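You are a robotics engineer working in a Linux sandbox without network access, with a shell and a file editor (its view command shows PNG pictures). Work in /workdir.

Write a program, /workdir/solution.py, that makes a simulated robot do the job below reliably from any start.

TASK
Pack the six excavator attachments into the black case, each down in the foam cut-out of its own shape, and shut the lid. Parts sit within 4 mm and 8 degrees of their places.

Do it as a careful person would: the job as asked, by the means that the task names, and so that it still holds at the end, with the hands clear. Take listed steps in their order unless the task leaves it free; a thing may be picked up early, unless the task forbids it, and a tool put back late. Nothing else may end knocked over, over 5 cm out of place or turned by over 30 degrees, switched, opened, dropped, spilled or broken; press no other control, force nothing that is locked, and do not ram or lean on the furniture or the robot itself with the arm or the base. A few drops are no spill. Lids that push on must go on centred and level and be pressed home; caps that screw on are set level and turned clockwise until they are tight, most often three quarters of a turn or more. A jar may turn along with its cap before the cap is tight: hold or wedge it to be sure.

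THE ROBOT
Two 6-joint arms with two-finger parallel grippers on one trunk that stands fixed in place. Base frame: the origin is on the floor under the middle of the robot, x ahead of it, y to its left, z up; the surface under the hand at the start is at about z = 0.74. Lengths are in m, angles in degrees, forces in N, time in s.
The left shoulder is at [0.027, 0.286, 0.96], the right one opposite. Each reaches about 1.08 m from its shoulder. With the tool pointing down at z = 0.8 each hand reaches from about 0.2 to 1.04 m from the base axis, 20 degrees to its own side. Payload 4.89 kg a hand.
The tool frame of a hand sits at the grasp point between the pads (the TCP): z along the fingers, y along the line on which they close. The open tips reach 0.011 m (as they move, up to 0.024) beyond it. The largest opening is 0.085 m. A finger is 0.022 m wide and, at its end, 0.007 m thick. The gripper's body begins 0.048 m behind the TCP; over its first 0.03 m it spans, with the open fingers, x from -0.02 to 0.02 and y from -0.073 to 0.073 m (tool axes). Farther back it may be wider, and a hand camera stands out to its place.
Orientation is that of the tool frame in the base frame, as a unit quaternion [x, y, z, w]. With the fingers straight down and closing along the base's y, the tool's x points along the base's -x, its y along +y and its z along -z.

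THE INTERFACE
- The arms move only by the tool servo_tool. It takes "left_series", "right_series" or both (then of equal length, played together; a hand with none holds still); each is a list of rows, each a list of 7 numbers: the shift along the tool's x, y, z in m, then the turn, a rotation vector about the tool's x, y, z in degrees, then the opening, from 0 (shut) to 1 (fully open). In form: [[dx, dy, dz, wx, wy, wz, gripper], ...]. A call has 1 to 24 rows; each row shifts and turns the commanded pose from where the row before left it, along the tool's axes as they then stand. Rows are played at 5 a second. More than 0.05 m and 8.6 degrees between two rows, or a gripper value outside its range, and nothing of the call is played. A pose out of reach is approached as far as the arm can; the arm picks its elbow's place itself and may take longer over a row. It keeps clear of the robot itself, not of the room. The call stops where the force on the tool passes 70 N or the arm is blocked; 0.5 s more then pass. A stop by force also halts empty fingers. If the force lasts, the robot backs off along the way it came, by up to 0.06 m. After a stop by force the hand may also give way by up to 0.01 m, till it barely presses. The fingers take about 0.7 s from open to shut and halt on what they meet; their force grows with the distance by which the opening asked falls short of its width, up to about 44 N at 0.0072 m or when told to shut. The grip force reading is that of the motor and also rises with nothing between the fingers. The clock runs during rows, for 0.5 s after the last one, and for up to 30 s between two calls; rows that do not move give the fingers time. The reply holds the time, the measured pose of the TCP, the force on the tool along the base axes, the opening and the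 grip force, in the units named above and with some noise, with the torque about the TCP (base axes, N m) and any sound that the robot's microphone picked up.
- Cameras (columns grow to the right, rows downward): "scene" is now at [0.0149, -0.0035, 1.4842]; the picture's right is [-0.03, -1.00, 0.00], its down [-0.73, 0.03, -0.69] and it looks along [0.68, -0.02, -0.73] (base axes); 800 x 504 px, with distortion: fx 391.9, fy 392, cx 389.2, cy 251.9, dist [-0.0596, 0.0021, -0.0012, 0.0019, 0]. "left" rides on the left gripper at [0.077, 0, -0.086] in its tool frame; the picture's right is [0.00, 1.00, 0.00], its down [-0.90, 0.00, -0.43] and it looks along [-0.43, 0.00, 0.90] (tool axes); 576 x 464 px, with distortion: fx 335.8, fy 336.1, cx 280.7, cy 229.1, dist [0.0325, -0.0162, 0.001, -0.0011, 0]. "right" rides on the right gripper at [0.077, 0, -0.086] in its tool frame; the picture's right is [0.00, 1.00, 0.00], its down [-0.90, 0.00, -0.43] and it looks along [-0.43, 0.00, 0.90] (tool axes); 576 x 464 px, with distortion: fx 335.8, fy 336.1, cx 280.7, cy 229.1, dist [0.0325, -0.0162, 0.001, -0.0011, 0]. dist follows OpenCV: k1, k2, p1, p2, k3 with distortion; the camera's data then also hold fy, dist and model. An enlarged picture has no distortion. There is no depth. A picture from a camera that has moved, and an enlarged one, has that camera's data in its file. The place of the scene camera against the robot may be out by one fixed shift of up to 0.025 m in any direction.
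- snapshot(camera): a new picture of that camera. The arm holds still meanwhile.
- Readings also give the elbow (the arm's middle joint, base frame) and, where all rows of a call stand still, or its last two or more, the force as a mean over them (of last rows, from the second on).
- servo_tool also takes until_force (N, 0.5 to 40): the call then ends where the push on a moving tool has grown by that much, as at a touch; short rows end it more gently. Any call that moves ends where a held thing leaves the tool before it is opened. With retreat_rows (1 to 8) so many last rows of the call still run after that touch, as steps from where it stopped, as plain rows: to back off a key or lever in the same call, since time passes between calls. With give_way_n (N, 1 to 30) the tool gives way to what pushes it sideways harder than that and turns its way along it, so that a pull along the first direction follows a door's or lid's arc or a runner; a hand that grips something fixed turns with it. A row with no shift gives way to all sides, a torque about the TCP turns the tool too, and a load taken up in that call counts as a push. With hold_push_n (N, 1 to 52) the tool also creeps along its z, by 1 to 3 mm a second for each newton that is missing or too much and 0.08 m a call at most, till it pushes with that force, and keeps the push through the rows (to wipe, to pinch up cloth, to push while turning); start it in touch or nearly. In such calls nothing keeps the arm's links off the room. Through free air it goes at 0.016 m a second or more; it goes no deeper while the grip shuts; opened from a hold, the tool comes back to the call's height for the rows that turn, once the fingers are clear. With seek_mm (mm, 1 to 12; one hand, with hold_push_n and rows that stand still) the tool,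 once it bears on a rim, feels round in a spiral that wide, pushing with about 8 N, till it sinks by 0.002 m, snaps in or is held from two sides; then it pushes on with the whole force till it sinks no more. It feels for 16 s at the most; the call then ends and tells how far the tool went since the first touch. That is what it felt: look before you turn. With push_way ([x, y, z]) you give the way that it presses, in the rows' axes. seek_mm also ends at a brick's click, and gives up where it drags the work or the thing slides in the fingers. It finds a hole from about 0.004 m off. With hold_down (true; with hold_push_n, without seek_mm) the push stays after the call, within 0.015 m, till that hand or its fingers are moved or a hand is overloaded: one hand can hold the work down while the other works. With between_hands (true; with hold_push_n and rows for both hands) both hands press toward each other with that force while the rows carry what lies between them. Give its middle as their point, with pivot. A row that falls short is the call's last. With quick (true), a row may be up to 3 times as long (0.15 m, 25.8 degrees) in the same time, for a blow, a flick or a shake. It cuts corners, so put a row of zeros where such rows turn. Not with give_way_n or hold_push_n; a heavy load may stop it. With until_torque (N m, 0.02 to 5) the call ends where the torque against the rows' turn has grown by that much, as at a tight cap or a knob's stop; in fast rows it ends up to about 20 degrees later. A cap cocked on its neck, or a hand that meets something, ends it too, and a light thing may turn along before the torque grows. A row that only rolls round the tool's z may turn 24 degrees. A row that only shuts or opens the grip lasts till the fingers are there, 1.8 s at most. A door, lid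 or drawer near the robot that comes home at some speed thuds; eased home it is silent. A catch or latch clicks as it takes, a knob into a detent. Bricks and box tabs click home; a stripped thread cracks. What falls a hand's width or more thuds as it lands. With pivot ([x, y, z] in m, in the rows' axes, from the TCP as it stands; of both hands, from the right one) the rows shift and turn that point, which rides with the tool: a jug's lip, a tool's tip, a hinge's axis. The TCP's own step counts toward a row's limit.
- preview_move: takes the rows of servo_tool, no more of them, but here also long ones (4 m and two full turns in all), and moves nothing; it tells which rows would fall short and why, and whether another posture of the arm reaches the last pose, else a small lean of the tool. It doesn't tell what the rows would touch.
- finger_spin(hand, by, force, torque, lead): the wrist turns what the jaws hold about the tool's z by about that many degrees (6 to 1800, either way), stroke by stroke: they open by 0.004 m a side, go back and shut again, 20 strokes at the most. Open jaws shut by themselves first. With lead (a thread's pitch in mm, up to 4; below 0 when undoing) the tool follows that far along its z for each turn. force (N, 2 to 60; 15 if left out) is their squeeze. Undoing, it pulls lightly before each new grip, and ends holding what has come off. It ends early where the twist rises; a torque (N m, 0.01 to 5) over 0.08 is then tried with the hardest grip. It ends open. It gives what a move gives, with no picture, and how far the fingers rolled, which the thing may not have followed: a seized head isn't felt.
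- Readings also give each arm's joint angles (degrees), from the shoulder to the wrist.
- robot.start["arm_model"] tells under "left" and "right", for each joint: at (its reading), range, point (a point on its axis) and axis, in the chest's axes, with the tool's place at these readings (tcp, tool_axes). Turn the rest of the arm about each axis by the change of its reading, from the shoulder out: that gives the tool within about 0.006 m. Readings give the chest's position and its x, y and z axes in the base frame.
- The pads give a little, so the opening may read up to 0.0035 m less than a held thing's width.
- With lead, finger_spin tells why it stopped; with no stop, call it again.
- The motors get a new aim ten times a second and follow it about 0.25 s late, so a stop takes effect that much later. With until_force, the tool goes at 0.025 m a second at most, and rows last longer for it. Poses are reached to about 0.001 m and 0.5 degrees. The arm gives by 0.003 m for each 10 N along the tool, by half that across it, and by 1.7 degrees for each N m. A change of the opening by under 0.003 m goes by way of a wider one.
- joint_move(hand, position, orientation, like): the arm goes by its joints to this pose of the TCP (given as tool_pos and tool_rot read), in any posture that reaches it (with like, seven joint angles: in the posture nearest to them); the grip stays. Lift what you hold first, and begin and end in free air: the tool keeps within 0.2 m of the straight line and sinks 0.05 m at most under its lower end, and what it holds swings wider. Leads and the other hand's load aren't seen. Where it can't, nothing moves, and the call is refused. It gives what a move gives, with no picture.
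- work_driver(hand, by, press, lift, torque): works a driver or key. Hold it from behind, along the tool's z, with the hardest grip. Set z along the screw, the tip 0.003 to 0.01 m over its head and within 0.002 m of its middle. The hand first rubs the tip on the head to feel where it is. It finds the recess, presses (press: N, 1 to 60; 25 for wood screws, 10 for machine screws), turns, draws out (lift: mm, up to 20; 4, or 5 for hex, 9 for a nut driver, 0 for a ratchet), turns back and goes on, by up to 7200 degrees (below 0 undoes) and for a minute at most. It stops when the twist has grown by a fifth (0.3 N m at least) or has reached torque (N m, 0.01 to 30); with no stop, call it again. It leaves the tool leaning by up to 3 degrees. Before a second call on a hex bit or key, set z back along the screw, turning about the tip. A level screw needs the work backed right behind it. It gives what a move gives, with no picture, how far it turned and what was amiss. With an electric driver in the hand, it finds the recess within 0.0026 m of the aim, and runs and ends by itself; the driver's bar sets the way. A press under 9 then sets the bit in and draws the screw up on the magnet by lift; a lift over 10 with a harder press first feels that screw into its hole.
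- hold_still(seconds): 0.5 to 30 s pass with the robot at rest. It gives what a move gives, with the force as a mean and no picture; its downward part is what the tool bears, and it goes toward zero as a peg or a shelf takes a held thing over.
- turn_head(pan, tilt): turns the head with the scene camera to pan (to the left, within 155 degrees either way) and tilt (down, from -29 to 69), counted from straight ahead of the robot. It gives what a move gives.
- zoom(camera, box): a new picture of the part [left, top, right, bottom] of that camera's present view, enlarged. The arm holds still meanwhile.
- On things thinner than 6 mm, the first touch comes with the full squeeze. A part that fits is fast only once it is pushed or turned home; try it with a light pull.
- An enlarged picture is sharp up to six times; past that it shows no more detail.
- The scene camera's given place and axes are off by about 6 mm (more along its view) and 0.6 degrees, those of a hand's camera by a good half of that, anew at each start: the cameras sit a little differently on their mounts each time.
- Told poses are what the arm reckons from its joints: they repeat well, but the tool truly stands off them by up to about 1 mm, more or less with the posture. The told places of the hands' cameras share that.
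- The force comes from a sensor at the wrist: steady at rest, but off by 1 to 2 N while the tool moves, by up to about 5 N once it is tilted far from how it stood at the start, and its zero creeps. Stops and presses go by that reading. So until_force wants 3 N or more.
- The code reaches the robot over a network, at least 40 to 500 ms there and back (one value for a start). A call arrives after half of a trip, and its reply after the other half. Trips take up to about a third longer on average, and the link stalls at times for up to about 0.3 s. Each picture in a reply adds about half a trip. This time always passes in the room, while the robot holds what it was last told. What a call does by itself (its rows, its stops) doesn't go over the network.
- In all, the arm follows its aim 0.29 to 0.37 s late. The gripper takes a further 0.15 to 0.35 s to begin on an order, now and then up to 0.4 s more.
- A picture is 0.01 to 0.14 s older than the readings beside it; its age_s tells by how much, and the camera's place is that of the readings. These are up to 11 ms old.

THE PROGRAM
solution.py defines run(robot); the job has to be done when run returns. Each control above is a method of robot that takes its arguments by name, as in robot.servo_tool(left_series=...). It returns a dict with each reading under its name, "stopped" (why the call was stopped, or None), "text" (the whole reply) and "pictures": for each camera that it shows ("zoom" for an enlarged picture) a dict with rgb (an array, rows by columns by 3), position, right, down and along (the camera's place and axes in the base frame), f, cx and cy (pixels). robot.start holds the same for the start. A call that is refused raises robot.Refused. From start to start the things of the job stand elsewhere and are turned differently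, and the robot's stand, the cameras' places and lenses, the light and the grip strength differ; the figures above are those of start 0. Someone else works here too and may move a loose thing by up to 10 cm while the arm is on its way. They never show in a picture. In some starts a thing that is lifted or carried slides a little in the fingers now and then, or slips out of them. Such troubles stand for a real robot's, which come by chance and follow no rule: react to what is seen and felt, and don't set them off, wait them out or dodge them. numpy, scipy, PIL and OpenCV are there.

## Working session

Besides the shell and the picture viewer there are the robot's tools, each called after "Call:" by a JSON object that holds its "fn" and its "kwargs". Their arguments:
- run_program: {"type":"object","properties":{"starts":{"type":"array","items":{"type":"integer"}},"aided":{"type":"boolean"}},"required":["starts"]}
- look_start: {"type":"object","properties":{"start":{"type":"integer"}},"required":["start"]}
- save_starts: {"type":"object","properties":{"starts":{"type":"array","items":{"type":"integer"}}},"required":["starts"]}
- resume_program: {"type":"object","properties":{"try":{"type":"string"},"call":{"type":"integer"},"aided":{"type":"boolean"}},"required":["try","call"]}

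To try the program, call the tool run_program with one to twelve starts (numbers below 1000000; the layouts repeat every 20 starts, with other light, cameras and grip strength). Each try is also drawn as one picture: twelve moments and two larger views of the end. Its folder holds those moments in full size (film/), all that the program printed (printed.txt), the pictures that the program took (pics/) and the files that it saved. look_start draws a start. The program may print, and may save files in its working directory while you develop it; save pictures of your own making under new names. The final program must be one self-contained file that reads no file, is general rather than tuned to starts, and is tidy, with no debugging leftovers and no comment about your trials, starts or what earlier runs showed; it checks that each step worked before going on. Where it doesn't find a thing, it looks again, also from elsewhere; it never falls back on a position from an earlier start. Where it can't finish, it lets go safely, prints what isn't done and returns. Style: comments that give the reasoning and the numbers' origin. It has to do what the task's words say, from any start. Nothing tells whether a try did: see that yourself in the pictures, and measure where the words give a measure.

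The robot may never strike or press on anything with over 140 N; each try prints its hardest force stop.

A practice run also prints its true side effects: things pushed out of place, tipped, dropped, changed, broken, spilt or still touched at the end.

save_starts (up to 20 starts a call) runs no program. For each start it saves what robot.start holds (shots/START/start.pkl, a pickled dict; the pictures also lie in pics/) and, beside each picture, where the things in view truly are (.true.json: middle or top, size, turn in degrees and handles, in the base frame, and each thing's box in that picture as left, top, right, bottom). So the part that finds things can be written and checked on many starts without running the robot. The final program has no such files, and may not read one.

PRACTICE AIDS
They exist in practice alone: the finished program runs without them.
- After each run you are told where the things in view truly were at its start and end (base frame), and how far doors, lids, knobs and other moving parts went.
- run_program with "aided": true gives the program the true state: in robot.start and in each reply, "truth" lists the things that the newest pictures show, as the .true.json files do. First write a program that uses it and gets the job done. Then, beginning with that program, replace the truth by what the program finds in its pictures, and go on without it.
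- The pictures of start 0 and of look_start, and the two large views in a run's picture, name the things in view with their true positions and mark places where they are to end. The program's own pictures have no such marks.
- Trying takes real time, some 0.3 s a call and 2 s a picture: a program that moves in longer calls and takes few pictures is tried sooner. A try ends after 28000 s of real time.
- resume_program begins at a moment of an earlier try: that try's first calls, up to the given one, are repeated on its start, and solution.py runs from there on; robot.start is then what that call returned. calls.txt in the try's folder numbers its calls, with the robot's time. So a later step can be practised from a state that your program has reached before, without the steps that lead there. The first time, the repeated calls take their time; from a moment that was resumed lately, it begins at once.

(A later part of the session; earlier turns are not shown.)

View /workdir/tmp/m8.png

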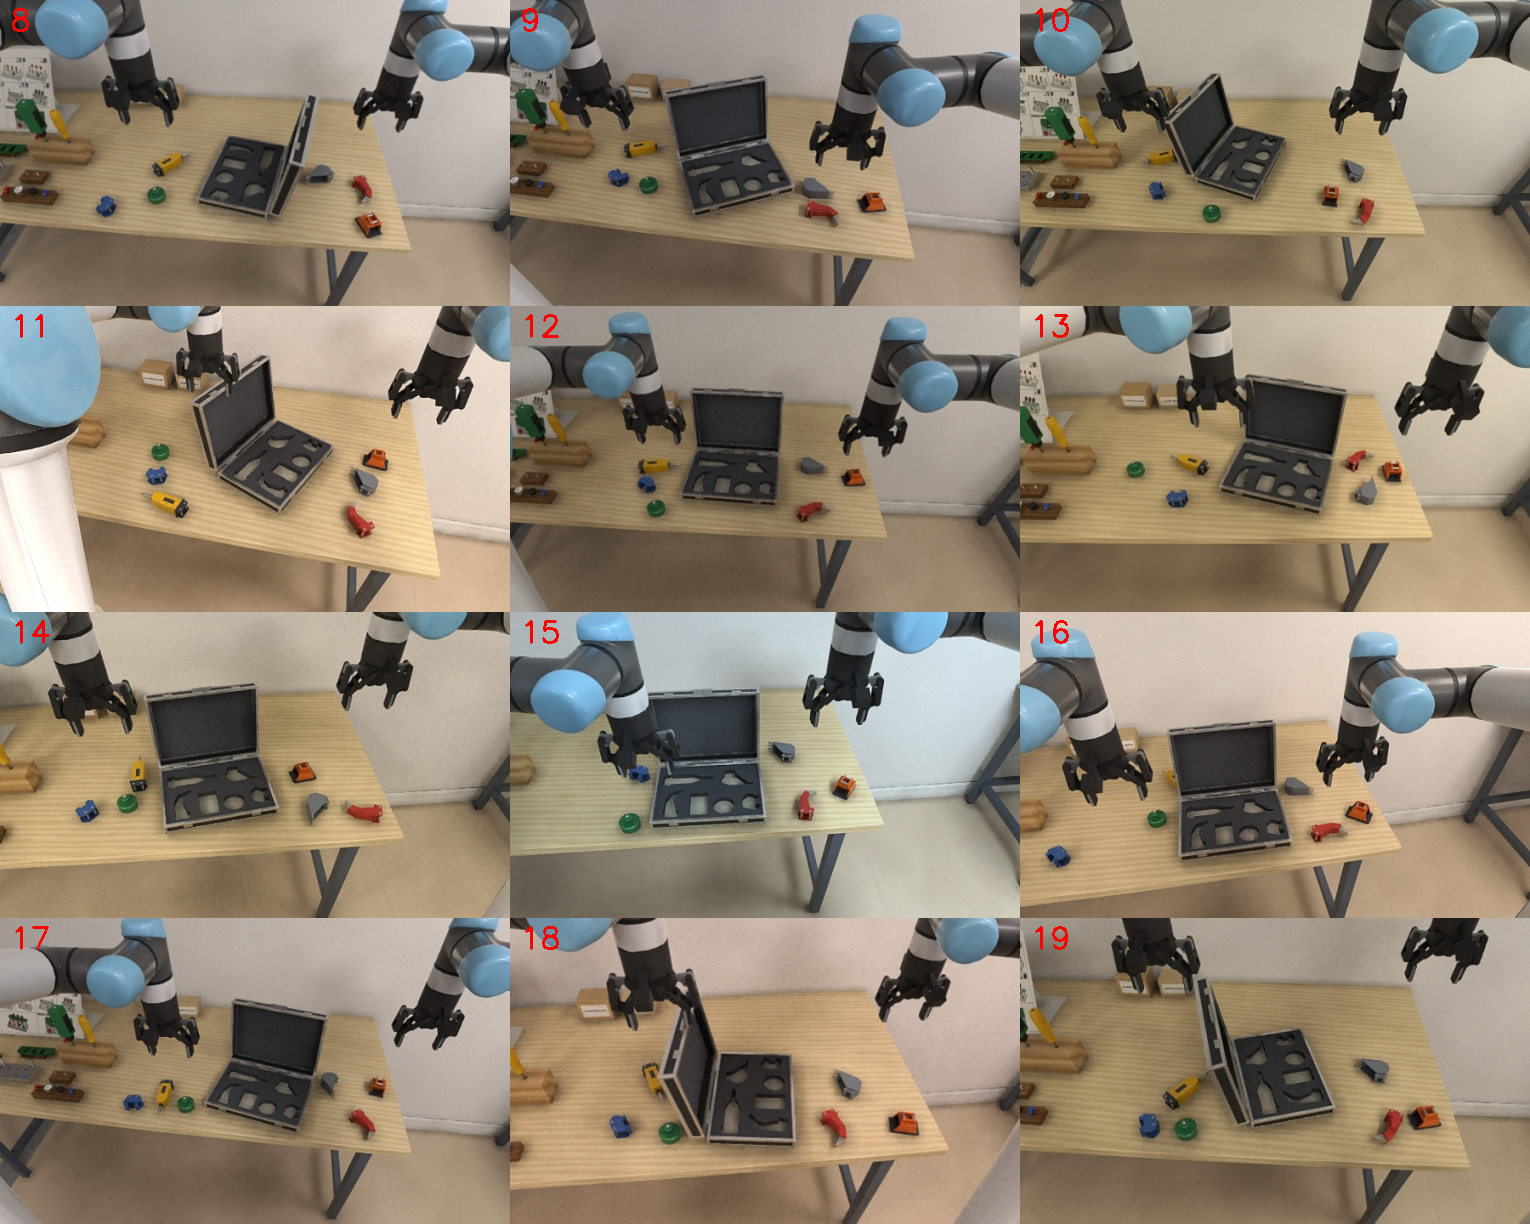

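```bash
cd /workdir; mkdir -p dev; cat > dev/explib.py <<'EOF'
import numpy as np, pickle, time, cv2
from scipy.spatial.transform import Rotation as Rot
DOWN=np.array([[-1,0,0],[0,1,0],[0,0,-1.]])
CAMP=np.array([0.077,0,-0.086]); CAMA=np.array([-0.4302,0,0.9027])
def Rz(a): return Rot.from_euler('z',a,degrees=True).as_matrix()
def Ry(a): return Rot.from_euler('y',a,degrees=True).as_matrix()
def Rx(a): return Rot.from_euler('x',a,degrees=True).as_matrix()
class X:
    def __init__(s,robot):
        s.r=robot; s.last=robot.start; s.log=[]; s.truth={}
        s.grip={h:min(1,robot.start[h+'_opening']/0.085) for h in('left','right')}
        s.upd(robot.start)
    def upd(s,r):
        if 'left_tool_pos' in r: s.last=r
        for t in r.get('truth',[]) or []:
            if isinstance(t,dict) and 'name' in t: s.truth[t['name']]=t
        return r
    def pose(s,h): return np.array(s.last[h+'_tool_pos']),Rot.from_quat(s.last[h+'_tool_rot']).as_matrix()
    def move(s,h,p,R=None,g=None,step=0.045,ang=8,hold=0,**kw):
        p0,R0=s.pose(h); p=np.array(p,float)
        if R is None: R=R0
        if g is not None: s.grip[h]=g
        rv=Rot.from_matrix(R0.T@R).as_rotvec()
        n=int(max(1,np.ceil(np.linalg.norm(p-p0)/step),np.ceil(np.degrees(np.linalg.norm(rv))/ang)))
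        rows=[];Rk=R0
        for k in range(n):
            rows.append([*map(float,Rk.T@(p-p0)/n),*map(float,np.degrees(rv/n)),float(s.grip[h])])
            Rk=Rk@Rot.from_rotvec(rv/n).as_matrix()
        rows+= [[0,0,0,0,0,0,float(s.grip[h])]]*hold
        for i in range(0,len(rows),24):
            r=s.upd(s.r.servo_tool(**{h+'_series':rows[i:i+24]},**kw))
            if r['stopped']: print('stopped',r['stopped']); break
        p1,R1=s.pose(h)
        print('move',h,np.round(p,4),'err',np.round((p1-p)*1000,1),round(np.degrees(Rot.from_matrix(R1.T@R).magnitude()),2),'t',r['t'],'q',r[h+'_joint angles'],'F',r[h+'_ft_force'],'op',r[h+'_opening'],r[h+'_grip_force'],list(r['pictures']))
        return r
    def lookpose(s,target,dist,yaw,tilt=0):
        R=Rz(yaw)@DOWN@Ry(tilt)
        c=np.array(target)-R@CAMA*dist
        return c-R@CAMP,R
    def rec(s,tag,r):
        s.upd(r)
        for c,p in r['pictures'].items():
            s.log.append(dict(tag=tag,cam=c,pic=p,read={k:v for k,v in s.last.items() if k not in('pictures','truth','text')},truth=dict(s.truth)))
    def snap(s,tag,cam): s.rec(tag,s.r.snapshot(camera=cam))
    def zoom(s,tag,cam,box): 
        r=s.r.zoom(camera=cam,box=[int(b) for b in box]); s.rec(tag,r); s.log[-1]['box']=box; s.log[-1]['src']=cam; return r
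    def save(s,name='log.pkl'): pickle.dump(s.log,open(name,'wb'))
EOF
cat > dev/e1.py <<'EOF'
def run(robot):
    x=X(robot)
    print(robot.start.keys()); print(robot.start['truth'])
    c=np.array(x.truth['attachment case']['centre']); c[2]=0.77
    x.move('left',[0.55,0.4,1.1])
    p,R=x.pose('right'); x.move('right',[p[0],p[1],1.1])
    t0=time.time()
    p,R=x.lookpose(c+[-0.02,0,0],0.33,0,15)
    r=x.move('right',p,R); print(r['text'], time.time()-t0)
    r=robot.snapshot(camera='right'); print(r['text'],r.keys(), time.time()-t0); x.rec('case',r)
    r=x.zoom('casez','right',[100,80,460,370]); print(r['text'],{k:(v if k!='rgb' else v.shape) for k,v in r['pictures']['zoom'].items()}, time.time()-t0)
    r=x.zoom('casez','right',[100,80,280,225]); print(r['text'],{k:(v if k!='rgb' else v.shape) for k,v in r['pictures']['zoom'].items()}, time.time()-t0)
    r=x.zoom('casez','right',[200,80,300,300]); print(r['text'],{k:(v if k!='rgb' else v.shape) for k,v in r['pictures']['zoom'].items()}, time.time()-t0)
    r=x.zoom('scenez','scene',[300,100,600,330]); print(r['text'],{k:(v if k!='rgb' else v.shape) for k,v in r['pictures']['zoom'].items()}, time.time()-t0)
    print(robot.preview_move(right_series=[[0,0,0.05,0,0,170,1],[0,0,0,0,0,100,1]]))
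    x.save()
EOF
cat dev/explib.py dev/e1.py > solution.py
```

```text
(no output)
```

Call:
{"fn": "run_program", "kwargs": {"starts": [6], "aided": true}}

```text
start 6: the program ran to its end; ended at 7 s after 9 calls; force stops 0; side effects: none; picture: runs/002_start6/film.png
truly, at the start (base frame, m): attachment case middle [0.699, -0.108, 0.756], turned -90.0 degrees; breaker attachment middle [0.71, 0.116, 0.756], turned 167.0 degrees; trench bucket middle [0.886, -0.372, 0.757], turned 97.0 degrees; ripper attachment middle [0.639, -0.36, 0.756], turned 109.0 degrees; plate compactor middle [0.689, -0.484, 0.763], turned 136.0 degrees; lifting magnet middle [0.705, 0.21, 0.762], turned 28.0 degrees; quick coupler middle [0.669, 0.346, 0.756], turned 24.0 degrees; attachment case lid middle [0.854, -0.11, 0.874], turned to 100.0 degrees (shut 0.0, open 100.0)
truly, at the end (base frame, m): attachment case middle [0.699, -0.108, 0.756], turned -90.0 degrees; breaker attachment middle [0.71, 0.116, 0.756], turned 167.0 degrees; trench bucket middle [0.886, -0.372, 0.757], turned 97.0 degrees; ripper attachment middle [0.639, -0.36, 0.756], turned 109.0 degrees; plate compactor middle [0.689, -0.484, 0.763], turned 136.0 degrees; lifting magnet middle [0.705, 0.21, 0.762], turned 28.0 degrees; quick coupler middle [0.669, 0.346, 0.756], turned 24.0 degrees; attachment case lid middle [0.854, -0.11, 0.874], turned to 100.0 degrees (shut 0.0, open 100.0); blue elbow middle [0.615, 0.514, 0.766], turned -90.0 degrees; cross screwdriver middle [0.81, 0.514, 0.841], turned -90.0 degrees; relief valve middle [0.62, 0.556, 0.767], turned -90.0 degrees; electric cross screwdriver middle [0.809, 0.598, 0.899], turned -90.0 degrees; pressure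 gauge middle [0.62, 0.602, 0.766], turned -90.0 degrees; fitting block middle [0.62, 0.58, 0.751], turned -90.0 degrees; way bar (green end pushed in: it drives in; red: o middle [0.804, 0.598, 0.848], slid to 0.005 (shut -0.005, open 0.005); red elbow middle [0.615, 0.646, 0.766], turned -90.0 degrees
truly, parts that move: attachment case lid turns from 0 (shut) to 100 (open) degrees: 100 at the start, 100 to 100 on the way, 100 at the end; way bar (green end pushed in: it drives in; red: o slides from -5 (shut) to 5 (open) mm: 5 at the start, 5 to 5 on the way, 5 at the end
ches the last pose)', 'truth': [{'name': 'attachment case', 'centre': [0.699, -0.108, 0.756], 'size': [0.3, 0.21, 0.032], 'yaw': -90.0, 'tilt': 0, 'foot_top_z': [0.74, 0.772]}, {'name': 'breaker attachment', 'centre': [0.71, 0.116, 0.756], 'size': [0.14, 0.044, 0.032], 'yaw': 167.0, 'tilt': 0, 'foot_top_z': [0.74, 0.772]}, {'name': 'trench bucket', 'centre': [0.886, -0.372, 0.757], 'size': [0.089, 0.058, 0.034], 'yaw': 97.0, 'tilt': 0, 'foot_top_z': [0.74, 0.774]}, {'name': 'ripper attachment', 'centre': [0.639, -0.36, 0.756], 'size': [0.094, 0.05, 0.033], 'yaw': 109.0, 'tilt': 0, 'foot_top_z': [0.74, 0.773]}, {'name': 'plate compactor', 'centre': [0.689, -0.484, 0.763], 'size': [0.074, 0.046, 0.046], 'yaw': 136.0, 'tilt': 0, 'foot_top_z': [0.74, 0.786]}, {'name': 'lifting magnet', 'centre': [0.705, 0.21, 0.762], 'size': [0.054, 0.054, 0.044], 'yaw': 28.0, 'tilt': 0, 'foot_top_z': [0.74, 0.784]}, {'name': 'quick coupler', 'centre': [0.669, 0.346, 0.756], 'size': [0.058, 0.042, 0.032], 'yaw': 24.0, 'tilt': 0, 'foot_top_z': [0.74, 0.772]}, {'name': 'attachment case lid', 'centre': [0.854, -0.11, 0.874], 'handles': [[0.855, -0.11, 0.988]], 'moves': 'turns', 'axis': [0.01, 1.0, 0.0], 'pivot': [0.807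, -0.109, 0.772], 'now': 100.0, 'shut_open': [0.0, 100.0]}, {'name': 'blue elbow', 'centre': [0.615, 0.514, 0.766], 'size': [0.012, 0.021, 0.028], 'yaw': -90.0, 'tilt': 0, 'foot_top_z': [0.752, 0.78]}, {'name': 'cross screwdriver', 'centre': [0.81, 0.514, 0.841], 'size': [0.032, 0.028, 0.19], 'yaw': -90.0, 'tilt': 1, 'foot_top_z': [0.746, 0.936]}, {'name': 'relief valve', 'centre': [0.62, 0.556, 0.767], 'size': [0.023, 0.023, 0.028], 'yaw': -90.0, 'tilt': 0, 'foot_top_z': [0.753, 0.781]}, {'name': 'electric cross screwdriver', 'centre': [0.809, 0.598, 0.899], 'size': [0.042, 0.042, 0.134], 'yaw': -90.0, 'tilt': 0, 'foot_top_z': [0.832, 0.966]}, {'name': 'pressure gauge', 'centre': [0.62, 0.602, 0.766], 'size': [0.028, 0.028, 0.028], 'yaw': -90.0, 'tilt': 0, 'foot_top_z': [0.752, 0.78]}, {'name': 'fitting block', 'centre': [0.62, 0.58, 0.751], 'size': [0.17, 0.044, 0.022], 'yaw': -90.0, 'tilt': 0, 'foot_top_z': [0.74, 0.762]}, {'name': 'way bar (green end pushed in: it drives in; red: o', 'centre': [0.804, 0.598, 0.848], 'moves': 'slides', 'axis': [-1.0, 0.0, -0.01], 'now': 0.005, 'shut_open': [-0.005, 0.005]}, {'name': 'red elbow', 'centre': [0.615, 0.646, 0.766], 'size': [0.012, 0.021, 0.028], 'yaw': -90.0, 'tilt': 0, 'foot_top_z': [0.752, 0.78]}], 'pictures': {}}
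```

```bash
cd /workdir; ls -R runs/002_start6 | head -50; cut -c1-900 runs/002_start6/printed.txt | grep -v "^\[{" | grep -v "^left_\|^chest\|^head" | head -120; cat runs/002_start6/calls.txt | cut -c1-200
```

```text
runs/002_start6:
calls.txt
film
film.png
log.pkl
pics
printed.txt
solution.py

runs/002_start6/film:
00_0s.png
01_0s.png
02_0s.png
03_6s.png
04_6s.png
05_6s.png
06_6s.png
07_6s.png
08_6s.png
09_7s.png
10_7s.png
11_7s.png

runs/002_start6/pics:
000_left.json
000_left.png
000_right.json
000_right.png
000_scene.json
000_scene.png
005_right.json
005_right.png
006_zoom.json
006_zoom.png
007_zoom.json
007_zoom.png
008_zoom.json
008_zoom.png
009_zoom.json
009_zoom.png
dict_keys(['stopped', 'text', 't', 'left_tool_pos', 'left_tool_rot', 'left_ft_force', 'left_moment', 'left_opening', 'left_grip_force', 'left_joint angles', 'left_elbow', 'right_tool_pos', 'right_tool_rot', 'right_ft_force', 'right_moment', 'right_opening', 'right_grip_force', 'right_joint angles', 'right_elbow', 'chest position', 'chest axes', 'head pan, tilt', 'truth', 'pictures', 'arm_model'])
move left [0.55 0.4  1.1 ] err [ 0.5 -1.   0.2] 0.26 t 2.4 q [-13.6, -2.4, 0.0, 98.7, 96.3, 89.7, -13.5] F [0.7, -0.3, -0.1] op 0.0851 0.1 []
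move right [ 0.5221 -0.3585  1.1   ] err [ 0.  -0.2 -0.1] 0.0 t 3.8 q [-9.1, -5.9, 0.0, 101.9, 96.1, 90.0, -9.2] F [0.3, 0.1, -0.7] op 0.0851 0.1 []
move right [ 0.6711 -0.108   0.9915] err [-0.3  0.3 -0.1] 0.26 t 6.1 q [14.6, 35.3, 0.0, 63.0, 83.7, 86.5, 14.0] F [0.0, 0.4, 0.7] op 0.0851 0.1 []
t: 6.1
right_tool_pos: [0.6708, -0.1077, 0.9914]
right_tool_rot: [-0.001, 0.991, -0.002, -0.13]
right_ft_force: [0.0, 0.4, 0.7]
right_moment: [-0.04, -0.02, 0.0]
right_opening: 0.0851
right_grip_force: 0.1
right_joint angles: [14.6, 35.3, 0.0, 63.0, 83.7, 86.5, 14.0]
right_elbow: [0.2958, -0.3509, 1.3069]
right joints allow a turn about the tool's z of: [160.0, -190.0]
taken dict_keys(['stopped', 'text', 'taken', 'truth', 'pictures']) 3.7655961513519287
1.60 times; it has an f, cx and cy of its own {'position': array([ 0.6194, -0.1075,  1.0948]), 'right': array([-0.004 ,  1.    , -0.0025]), 'down': array([0.9833, 0.0043, 0.1824]), 'along': array([ 0.1824, -0.0017, -0.9833]), 'f': 536.9, 'cx': 288.5, 'cy': 237.0, 'age_s': 0.02, 'rgb': (461, 576, 3)} 4.586193084716797
3.19 times; it has an f, cx and cy of its own {'position': array([ 0.6193, -0.1075,  1.0948]), 'right': array([-0.0038,  1.    , -0.0024]), 'down': array([0.9832, 0.0041, 0.1824]), 'along': array([ 0.1824, -0.0016, -0.9832]), 'f': 1072.8, 'cx': 574.9, 'cy': 473.7, 'age_s': 0.05, 'rgb': (461, 576, 3)} 5.237735271453857
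2.10 times; it has an f, cx and cy of its own {'position': array([ 0.6193, -0.1074,  1.0947]), 'right': array([-0.0038,  1.    , -0.0023]), 'down': array([0.9832, 0.0041, 0.1825]), 'along': array([ 0.1825, -0.0016, -0.9832]), 'f': 706.6, 'cx': 352.3, 'cy': 312.0, 'age_s': 0.047, 'rgb': (461, 576, 3)} 5.9483418464660645
2.16 times; it has an f, cx and cy of its own {'position': array([ 0.0174, -0.0097,  1.4883]), 'right': array([-0.0931, -0.9957,  0.    ]), 'down': array([-0.6966,  0.0651, -0.7145]), 'along': array([ 0.7114, -0.0665, -0.6997]), 'f': 886.3, 'cx': 265.5, 'cy': 334.1, 'age_s': 0.046, 'rgb': (506, 800, 3)} 7.113157272338867
{'stopped': None, 'text': 'right hand would fall short: row 1, 2 (row 1: joint 6 at its end (1 is at the shoulder); short by 0.003 m and 9.0 degrees; another posture of the arm reaches the last pose)', 'right hand would fall short': 'row 1, 2 (row 1: joint 6 at its end (1 is at the shoulder); short by 0.003 m and 9.0 degrees; another posture of the arm reaches the last pose)', 'truth': [{'name': 'attachment case', 'centre': [0.699, -0.108, 0.756], 'size': [0.3, 0.21, 0.032], 'yaw': -90.0, 'tilt': 0, 'foot_top_z': [0.74, 0.772]}, {'name': 'breaker attachment', 'centre': [0.71, 0.116, 0.756], 'size': [0.14, 0.044, 0.032], 'yaw': 167.0, 'tilt': 0, 'foot_top_z': [0.74, 0.772]}, {'name': 'trench bucket', 'centre': [0.886, -0.372, 0.757], 'size': [0.089, 0.058, 0.034], 'yaw': 97.0, 'tilt': 0, 'foot_top_z': [0.74, 0.774]}, {'name': 'ripper attachment', 'centre': [0.639, -0.36, 0.756], 'size': [
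1 2.4 s servo_tool
2 3.8 s servo_tool
3 6.1 s servo_tool
4 6.2 s snapshot
5 6.3 s zoom
6 6.5 s zoom
7 6.6 s zoom
8 6.7 s zoom
9 6.8 s preview_move
```

View /workdir/runs/002_start6/pics/006_zoom.png

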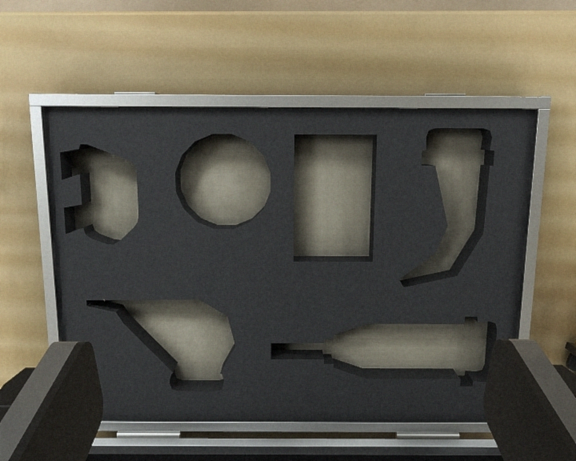

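View /workdir/runs/002_start6/pics/007_zoom.png

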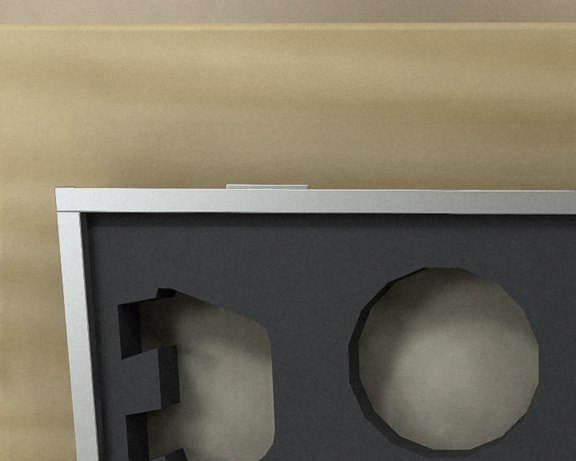

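View /workdir/runs/002_start6/pics/009_zoom.png

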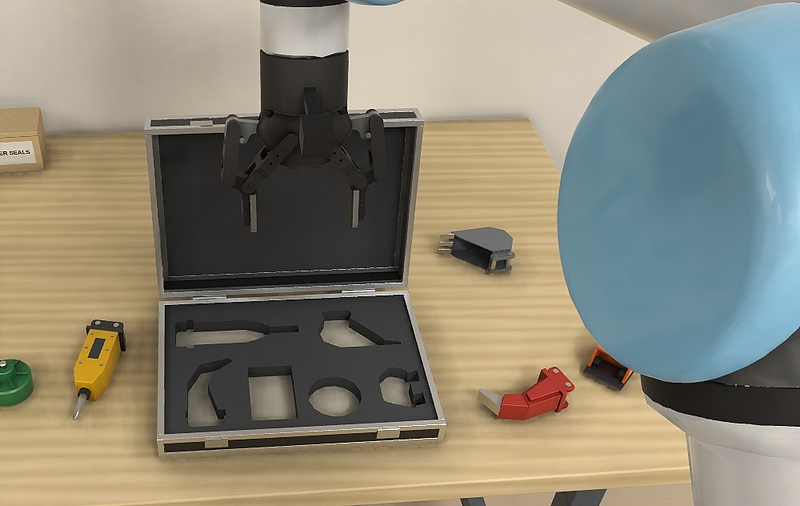

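View /workdir/runs/002_start6/film.png

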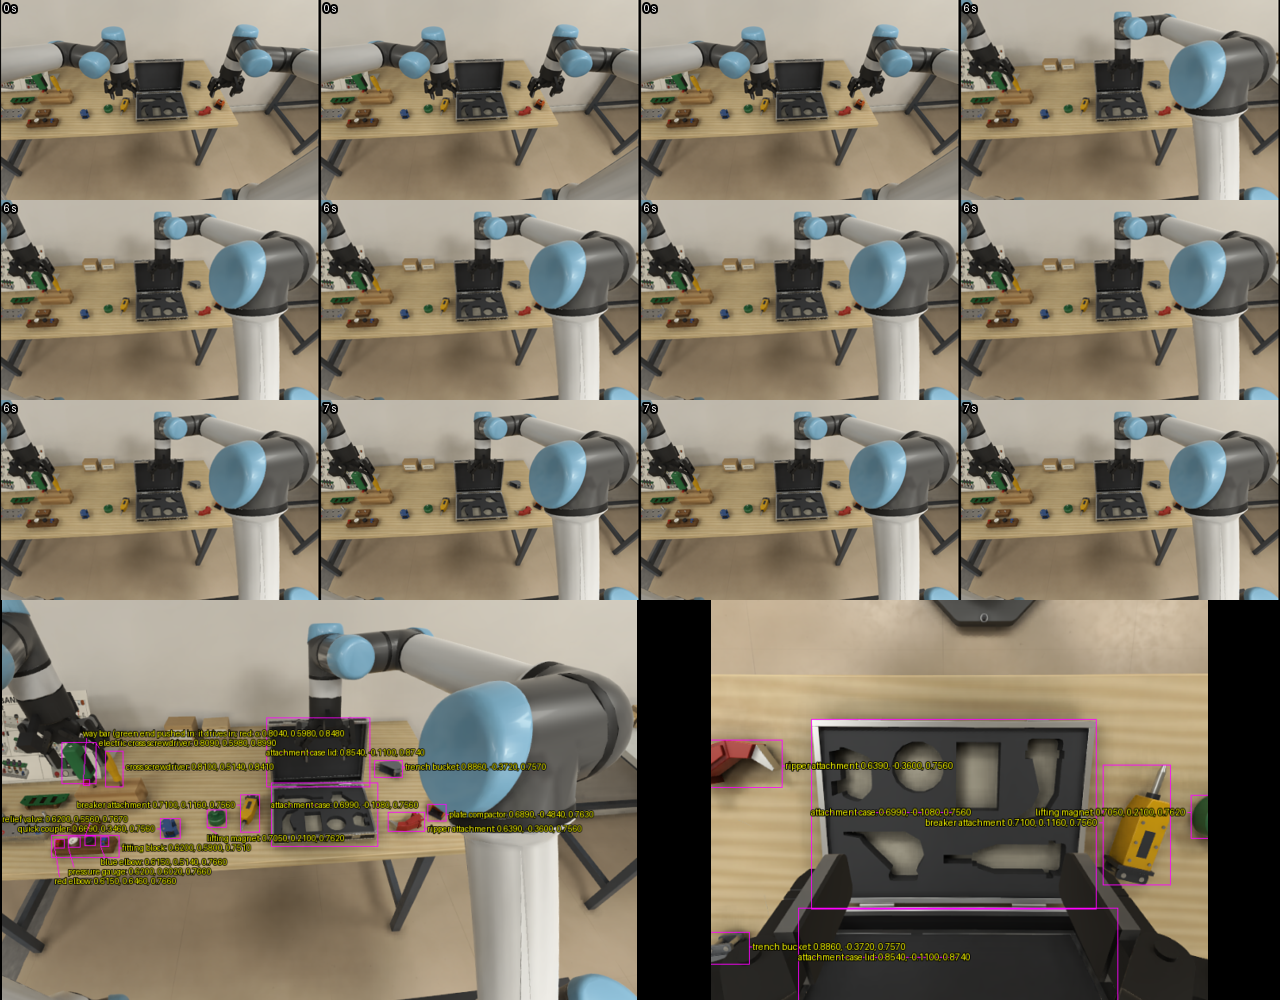

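```bash
cd /workdir; cat >> dev/explib.py <<'EOF'
def proj(p,P):
    d=np.array(P)-p['position']; z=d@p['along']
    return np.stack([p['f']*(d@p['right'])/z+p['cx'],p['f']*(d@p['down'])/z+p['cy']],-1)
def campose(x,h):
    p,R=x.pose(h); c=x.r.start['pictures'][h]
    return dict(position=p+R@CAMP,right=R[:,1],along=R@CAMA,down=np.cross(R@CAMA,R[:,1]),f=c['f'],cx=c['cx'],cy=c['cy'])
def zoom_at(x,tag,h,P,rad):
    c=campose(x,h); u=proj(c,P); d=(np.array(P)-c['position'])@c['along']; r=max(39,c['f']*rad/d*1.1)
    w=min(287,r*1.24); r=min(231,r)
    u[0]=np.clip(u[0],w,576-w); u[1]=np.clip(u[1],r,464-r)
    return x.zoom(tag,h,[u[0]-w,u[1]-r,u[0]+w,u[1]+r])
def goyaw(x,h,p,yaw,tilt=0):
    # turn by way of the middle yaw
    p0,R0=x.pose(h); y0=np.degrees(np.arctan2(-R0[1,0],-R0[0,0]))
    if abs(yaw-y0)>170: x.move(h,(p0+p)/2,Rz((yaw+y0)/2)@DOWN)
    x.move(h,p,Rz(yaw)@DOWN@Ry(tilt),hold=1)
EOF
cat > dev/e2.py <<'EOF'
def run(robot):
    x=X(robot)
    T=dict(x.truth)
    c=np.array(T['attachment case']['centre']); c[2]=0.77
    for h in('left','right'):
        p,R=x.pose(h); x.move(h,[p[0],p[1],1.06])
    x.move('left',[0.5,0.35,1.08])
    x.move('right',[0.5,-0.45,1.08])
    x.zoom('scenez','scene',[320,130,490,320])
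    def view(h,P,yaw,ang,hh):
        d=Rz(yaw)@[1,0,0]
        cam=np.array([P[0],P[1],0.74+hh])-d*np.tan(np.radians(ang))*(0.74+hh-P[2])
        return cam+d*0.077-[0,0,0.086]
    for h,park in(('right',[0.5,-0.45,1.08]),('left',[0.5,0.35,1.08])):
        for yaw,ang,hh,off in[(0,10,0.36,0),(90,15,0.36,0),(-90,15,0.36,0),(-150,15,0.36,0),(0,25,0.36,0)]:
            if h=='left': yaw=-yaw
            if yaw==-150 and h=='right': yaw=-140
            if yaw==150 and h=='left': yaw=140
            goyaw(x,h,view(h,c,yaw,ang,hh),yaw); zoom_at(x,'case',h,c,0.17)
            if h=='right' and ang<25:
                for dx in(-0.05,0.05):
                    for dy in(-0.075,0.075): zoom_at(x,'caseq',h,c+[dx,dy,0],0.085)
        for yaw,dy in[(0,-0.07),(30,0.07),(-30,0.0)]:
            P=c+[0.0,dy,0]; goyaw(x,h,view(h,P,yaw,28,0.22),yaw); zoom_at(x,'casen',h,P,0.2)
        if h=='right':
            x.zoom('scenez','scene',[320,80,520,320])
        p,R=x.pose(h); x.move(h,[p[0],p[1],1.06]); goyaw(x,h,np.array(park),0)
    for h,names in(('right',['ripper attachment','plate compactor','trench bucket']),('left',['breaker attachment','lifting magnet','quick coupler'])):
        for n in names:
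            t=T[n]; P=np.array(t['centre'])
            p,R=x.pose(h)
            first=True
            for yaw,ang in[(0,2),(0,45),(-60,45),(-120,45),(-165,40),(-90,2),(60,45),(120,45),(165,40)]:
                q=view(h,P,yaw,ang,0.2)
                # keep off lid
                cam=q-Rz(yaw)@[0.09,0,0]
                near=lambda v: np.hypot(max(0,0.80-v[0],v[0]-0.89),max(0,abs(v[1]+0.11)-0.15))
                if near(q)<0.1 or near(cam)<0.05 or np.hypot(q[0]-0.81,max(0,0.514-q[1]))<0.12 or np.hypot(cam[0]-0.81,max(0,0.514-cam[1]))<0.07: print('skip',n,yaw); continue
                if np.hypot(q[0]-0.06,abs(q[1])-0.42)>0.9: print('far',n,yaw); continue
                p,R=x.pose(h)
                x.move(h,[p[0],p[1],1.03]); goyaw(x,h,np.array([q[0],q[1],1.03]),yaw); x.move(h,q,hold=1)
                zoom_at(x,n,h,P,max(t['size'])*0.6)
        p,R=x.pose(h); x.move(h,[p[0],p[1],1.06]); goyaw(x,h,np.array([0.5,0.35 if h=='left' else -0.45,1.08]),0)
    x.save()
EOF
cat dev/explib.py dev/e2.py > solution.py
```

```text
(no output)
```

Call:
{"fn": "run_program", "kwargs": {"starts": [6], "aided": true}}

```text
start 6: the program ran to its end; ended at 365 s after 237 calls; force stops 0; side effects: none; picture: runs/003_start6/film.png
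truly, at the start (base frame, m): attachment case middle [0.699, -0.108, 0.756], turned -90.0 degrees; breaker attachment middle [0.71, 0.116, 0.756], turned 167.0 degrees; trench bucket middle [0.886, -0.372, 0.757], turned 97.0 degrees; ripper attachment middle [0.639, -0.36, 0.756], turned 109.0 degrees; plate compactor middle [0.689, -0.484, 0.763], turned 136.0 degrees; lifting magnet middle [0.705, 0.21, 0.762], turned 28.0 degrees; quick coupler middle [0.669, 0.346, 0.756], turned 24.0 degrees; attachment case lid middle [0.854, -0.11, 0.874], turned to 100.0 degrees (shut 0.0, open 100.0)
truly, at the end (base frame, m): attachment case middle [0.699, -0.108, 0.756], turned -90.0 degrees; breaker attachment middle [0.71, 0.116, 0.756], turned 167.0 degrees; trench bucket middle [0.886, -0.372, 0.757], turned 97.0 degrees; ripper attachment middle [0.639, -0.36, 0.756], turned 109.0 degrees; plate compactor middle [0.689, -0.484, 0.763], turned 136.0 degrees; lifting magnet middle [0.705, 0.21, 0.762], turned 28.0 degrees; quick coupler middle [0.669, 0.346, 0.756], turned 24.0 degrees; blue elbow middle [0.615, 0.514, 0.766], turned -90.0 degrees; relief valve middle [0.62, 0.556, 0.767], turned -90.0 degrees; cross screwdriver middle [0.81, 0.514, 0.841], turned -90.0 degrees; pressure gauge middle [0.62, 0.602, 0.766], turned -90.0 degrees; fitting block middle [0.62, 0.58, 0.751], turned -90.0 degrees; electric cross screwdriver middle [0.809, 0.598, 0.899], turned -90.0 degrees; red elbow middle [0.615, 0.646, 0.766], turned -90.0 degrees
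truly, parts that move: attachment case lid turns from 0 (shut) to 100 (open) degrees: 100 at the start, 100 to 100 on the way, 100 at the end; way bar (green end pushed in: it drives in; red: o slides from -5 (shut) to 5 (open) mm: 5 at the start, 5 to 5 on the way, 5 at the end; electric cross screwdriver shaft turns from 0 (shut) to 360 (open) degrees: 0 at the start, 0 to 0 on the way, 0 at the end
ft [0.6166 0.4374 1.03  ] err [-1.4  0.4  0.3] 0.16 t 325.7 q [-15.8, 8.5, 0.0, 97.5, 105.8, 89.9, -75.9] F [0.2, 0.6, 0.9] op 0.0851 0.0 []
move left [0.7438 0.366  1.03  ] err [0.4 0.4 0.4] 0.31 t 329.5 q [-6.8, 26.3, 0.0, 73.8, 99.8, 89.8, -171.6] F [0.0, 0.1, 0.2] op 0.0851 0.0 []
move left [0.7438 0.366  0.854 ] err [0.4 0.6 0. ] 0.11 t 331.2 q [-6.9, 35.1, 0.0, 87.6, 122.4, 89.8, -171.6] F [0.0, -0.5, 0.3] op 0.0851 0.1 []
move left [0.7442 0.3666 1.03  ] err [ 0.3 -0.4 -0.4] 0.0 t 332.9 q [-6.8, 26.3, 0.0, 73.9, 100.1, 89.8, -171.6] F [-0.3, -0.4, -0.3] op 0.0851 0.1 []
move left [0.669  0.2754 1.03  ] err [-0.5  0.1 -0.8] 0.42 t 335.9 q [1.0, 17.6, 0.0, 86.3, 104.4, 90.1, -88.9] F [0.0, 0.4, 0.1] op 0.0851 0.1 []
move left [0.669  0.2754 0.854 ] err [-0.6  0.2  0.5] 0.08 t 337.7 q [1.0, 27.9, 0.0, 99.8, 128.1, 90.1, -89.0] F [0.2, -0.7, 0.0] op 0.0851 0.0 []
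move left [0.6684 0.2756 1.03  ] err [-0.2  0.1 -0.1] 0.11 t 339.4 q [1.0, 17.5, 0.0, 86.3, 104.4, 90.1, -89.0] F [-0.1, -0.1, -0.7] op 0.0851 0.0 []
move left [0.6155 0.2533 1.03  ] err [ 0.9  0.3 -0.2] 0.43 t 344.2 q [3.2, 11.9, 0.0, 93.5, 105.2, 89.8, 63.0] F [0.5, -0.9, -0.5] op 0.0851 0.1 []
move left [0.6155 0.2533 0.854 ] err [0.  0.4 0. ] 0.0 t 346.0 q [3.2, 23.1, 0.0, 107.4, 130.3, 89.8, 63.0] F [-0.1, -0.4, 0.3] op 0.0851 0.1 []
move left [0.6155 0.2537 1.03  ] err [-0.2 -0.1 -0.1] 0.26 t 347.7 q [3.2, 11.7, 0.0, 93.7, 105.3, 89.8, 63.0] F [-0.6, -1.0, -0.3] op 0.0851 0.1 []
move left [0.7225 0.2533 1.03  ] err [ 0.1 -0.2 -0.6] 0.34 t 350.3 q [2.8, 25.9, 0.0, 74.4, 100.0, 90.0, 122.7] F [0.1, -0.4, 0.1] op 0.0851 0.0 []
move left [0.7225 0.2533 0.854 ] err [-0.2  0.2  0.7] 0.17 t 352.0 q [2.8, 34.7, 0.0, 88.1, 122.5, 90.0, 122.6] F [-0.2, -0.1, 0.7] op 0.0851 0.1 []
move left [0.7223 0.2535 1.03  ] err [0.4 0.  0. ] 0.11 t 353.8 q [2.8, 25.8, 0.0, 74.5, 100.1, 90.0, 122.6] F [0.0, -0.9, -0.1] op 0.0851 0.0 []
move left [0.7438 0.326  1.03  ] err [-0.7  0.2 -0.7] 0.37 t 355.9 q [-3.3, 26.6, 0.0, 73.5, 100.2, 90.2, 162.0] F [-0.4, -1.0, -0.4] op 0.0851 0.1 []
move left [0.7438 0.326  0.854 ] err [ 0.  -0.9  0.7] 0.0 t 357.7 q [-3.2, 35.4, 0.0, 87.0, 122.4, 90.2, 162.0] F [-0.3, 0.0, 0.8] op 0.0851 0.1 []
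move left [0.7438 0.3251 1.06  ] err [0.2 1.1 0.1] 0.11 t 359.6 q [-3.3, 26.1, 0.0, 69.7, 95.9, 90.2, 162.0] F [-0.7, -0.4, -0.7] op 0.0851 0.1 []
move left [0.5  0.35 1.08] err [0.  0.4 0.5] 0.46 t 364.8 q [-8.8, -8.5, 0.0, 107.0, 98.4, 89.6, -8.8] F [0.0, -0.7, -0.1] op 0.0851 0.1 []
```

```bash
cd /workdir; grep -c . runs/003_start6/printed.txt; grep "skip\|far\|stopped" runs/003_start6/printed.txt; cat > dev/mont.py <<'EOF'
import cv2,numpy as np
def mont(ims,cols,path,labels=None,size=None):
    ims=[np.ascontiguousarray(i) for i in ims]
    if size: ims=[cv2.resize(i,size,interpolation=cv2.INTER_AREA) for i in ims]
    H=max(i.shape[0] for i in ims); W=max(i.shape[1] for i in ims)
    rows=(len(ims)+cols-1)//cols
    out=np.zeros((rows*H,cols*W,3),np.uint8)
    for k,i in enumerate(ims):
        r,c=divmod(k,cols); out[r*H:r*H+i.shape[0],c*W:c*W+i.shape[1]]=i
        if labels is not None: cv2.putText(out,str(labels[k]),(c*W+4,r*H+18),0,0.6,(255,0,255),2)
    cv2.imwrite(path,out[:,:,::-1])
EOF
python3 -c "
import pickle,sys; sys.path.insert(0,'dev')
from mont import *
L=pickle.load(open('runs/003_start6/log.pkl','rb'))
print([(i,l['tag'][:6]) for i,l in enumerate(L)])
for n in ['ripper','plate','trench','breaker','lifting','quick']:
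    I=[i for i,l in enumerate(L) if l['tag'].startswith(n)]
    mont([L[i]['pic']['rgb'] for i in I],3,f'tmp/{n}.png',I,(520,418))
I=[i for i,l in enumerate(L) if l['tag'] in('case','casen')]
mont([L[i]['pic']['rgb'] for i in I],4,f'tmp/case.png',I,(384,309))
"
```

```text
171
skip trench bucket -60
skip trench bucket -120
far trench bucket -165
far trench bucket 165
skip breaker attachment 0
skip breaker attachment -165
skip breaker attachment -90
skip breaker attachment 120
skip breaker attachment 165
skip lifting magnet 120
skip quick coupler -120
[(0, 'scenez'), (1, 'case'), (2, 'caseq'), (3, 'caseq'), (4, 'caseq'), (5, 'caseq'), (6, 'case'), (7, 'caseq'), (8, 'caseq'), (9, 'caseq'), (10, 'caseq'), (11, 'case'), (12, 'caseq'), (13, 'caseq'), (14, 'caseq'), (15, 'caseq'), (16, 'case'), (17, 'caseq'), (18, 'caseq'), (19, 'caseq'), (20, 'caseq'), (21, 'case'), (22, 'casen'), (23, 'casen'), (24, 'casen'), (25, 'scenez'), (26, 'case'), (27, 'case'), (28, 'case'), (29, 'case'), (30, 'case'), (31, 'casen'), (32, 'casen'), (33, 'casen'), (34, 'ripper'), (35, 'ripper'), (36, 'ripper'), (37, 'ripper'), (38, 'ripper'), (39, 'ripper'), (40, 'ripper'), (41, 'ripper'), (42, 'ripper'), (43, 'plate '), (44, 'plate '), (45, 'plate '), (46, 'plate '), (47, 'plate '), (48, 'plate '), (49, 'plate '), (50, 'plate '), (51, 'plate '), (52, 'trench'), (53, 'trench'), (54, 'trench'), (55, 'trench'), (56, 'trench'), (57, 'breake'), (58, 'breake'), (59, 'breake'), (60, 'breake'), (61, 'liftin'), (62, 'liftin'), (63, 'liftin'), (64, 'liftin'), (65, 'liftin'), (66, 'liftin'), (67, 'liftin'), (68, 'liftin'), (69, 'quick '), (70, 'quick '), (71, 'quick '), (72, 'quick '), (73, 'quick '), (74, 'quick '), (75, 'quick '), (76, 'quick ')]
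```

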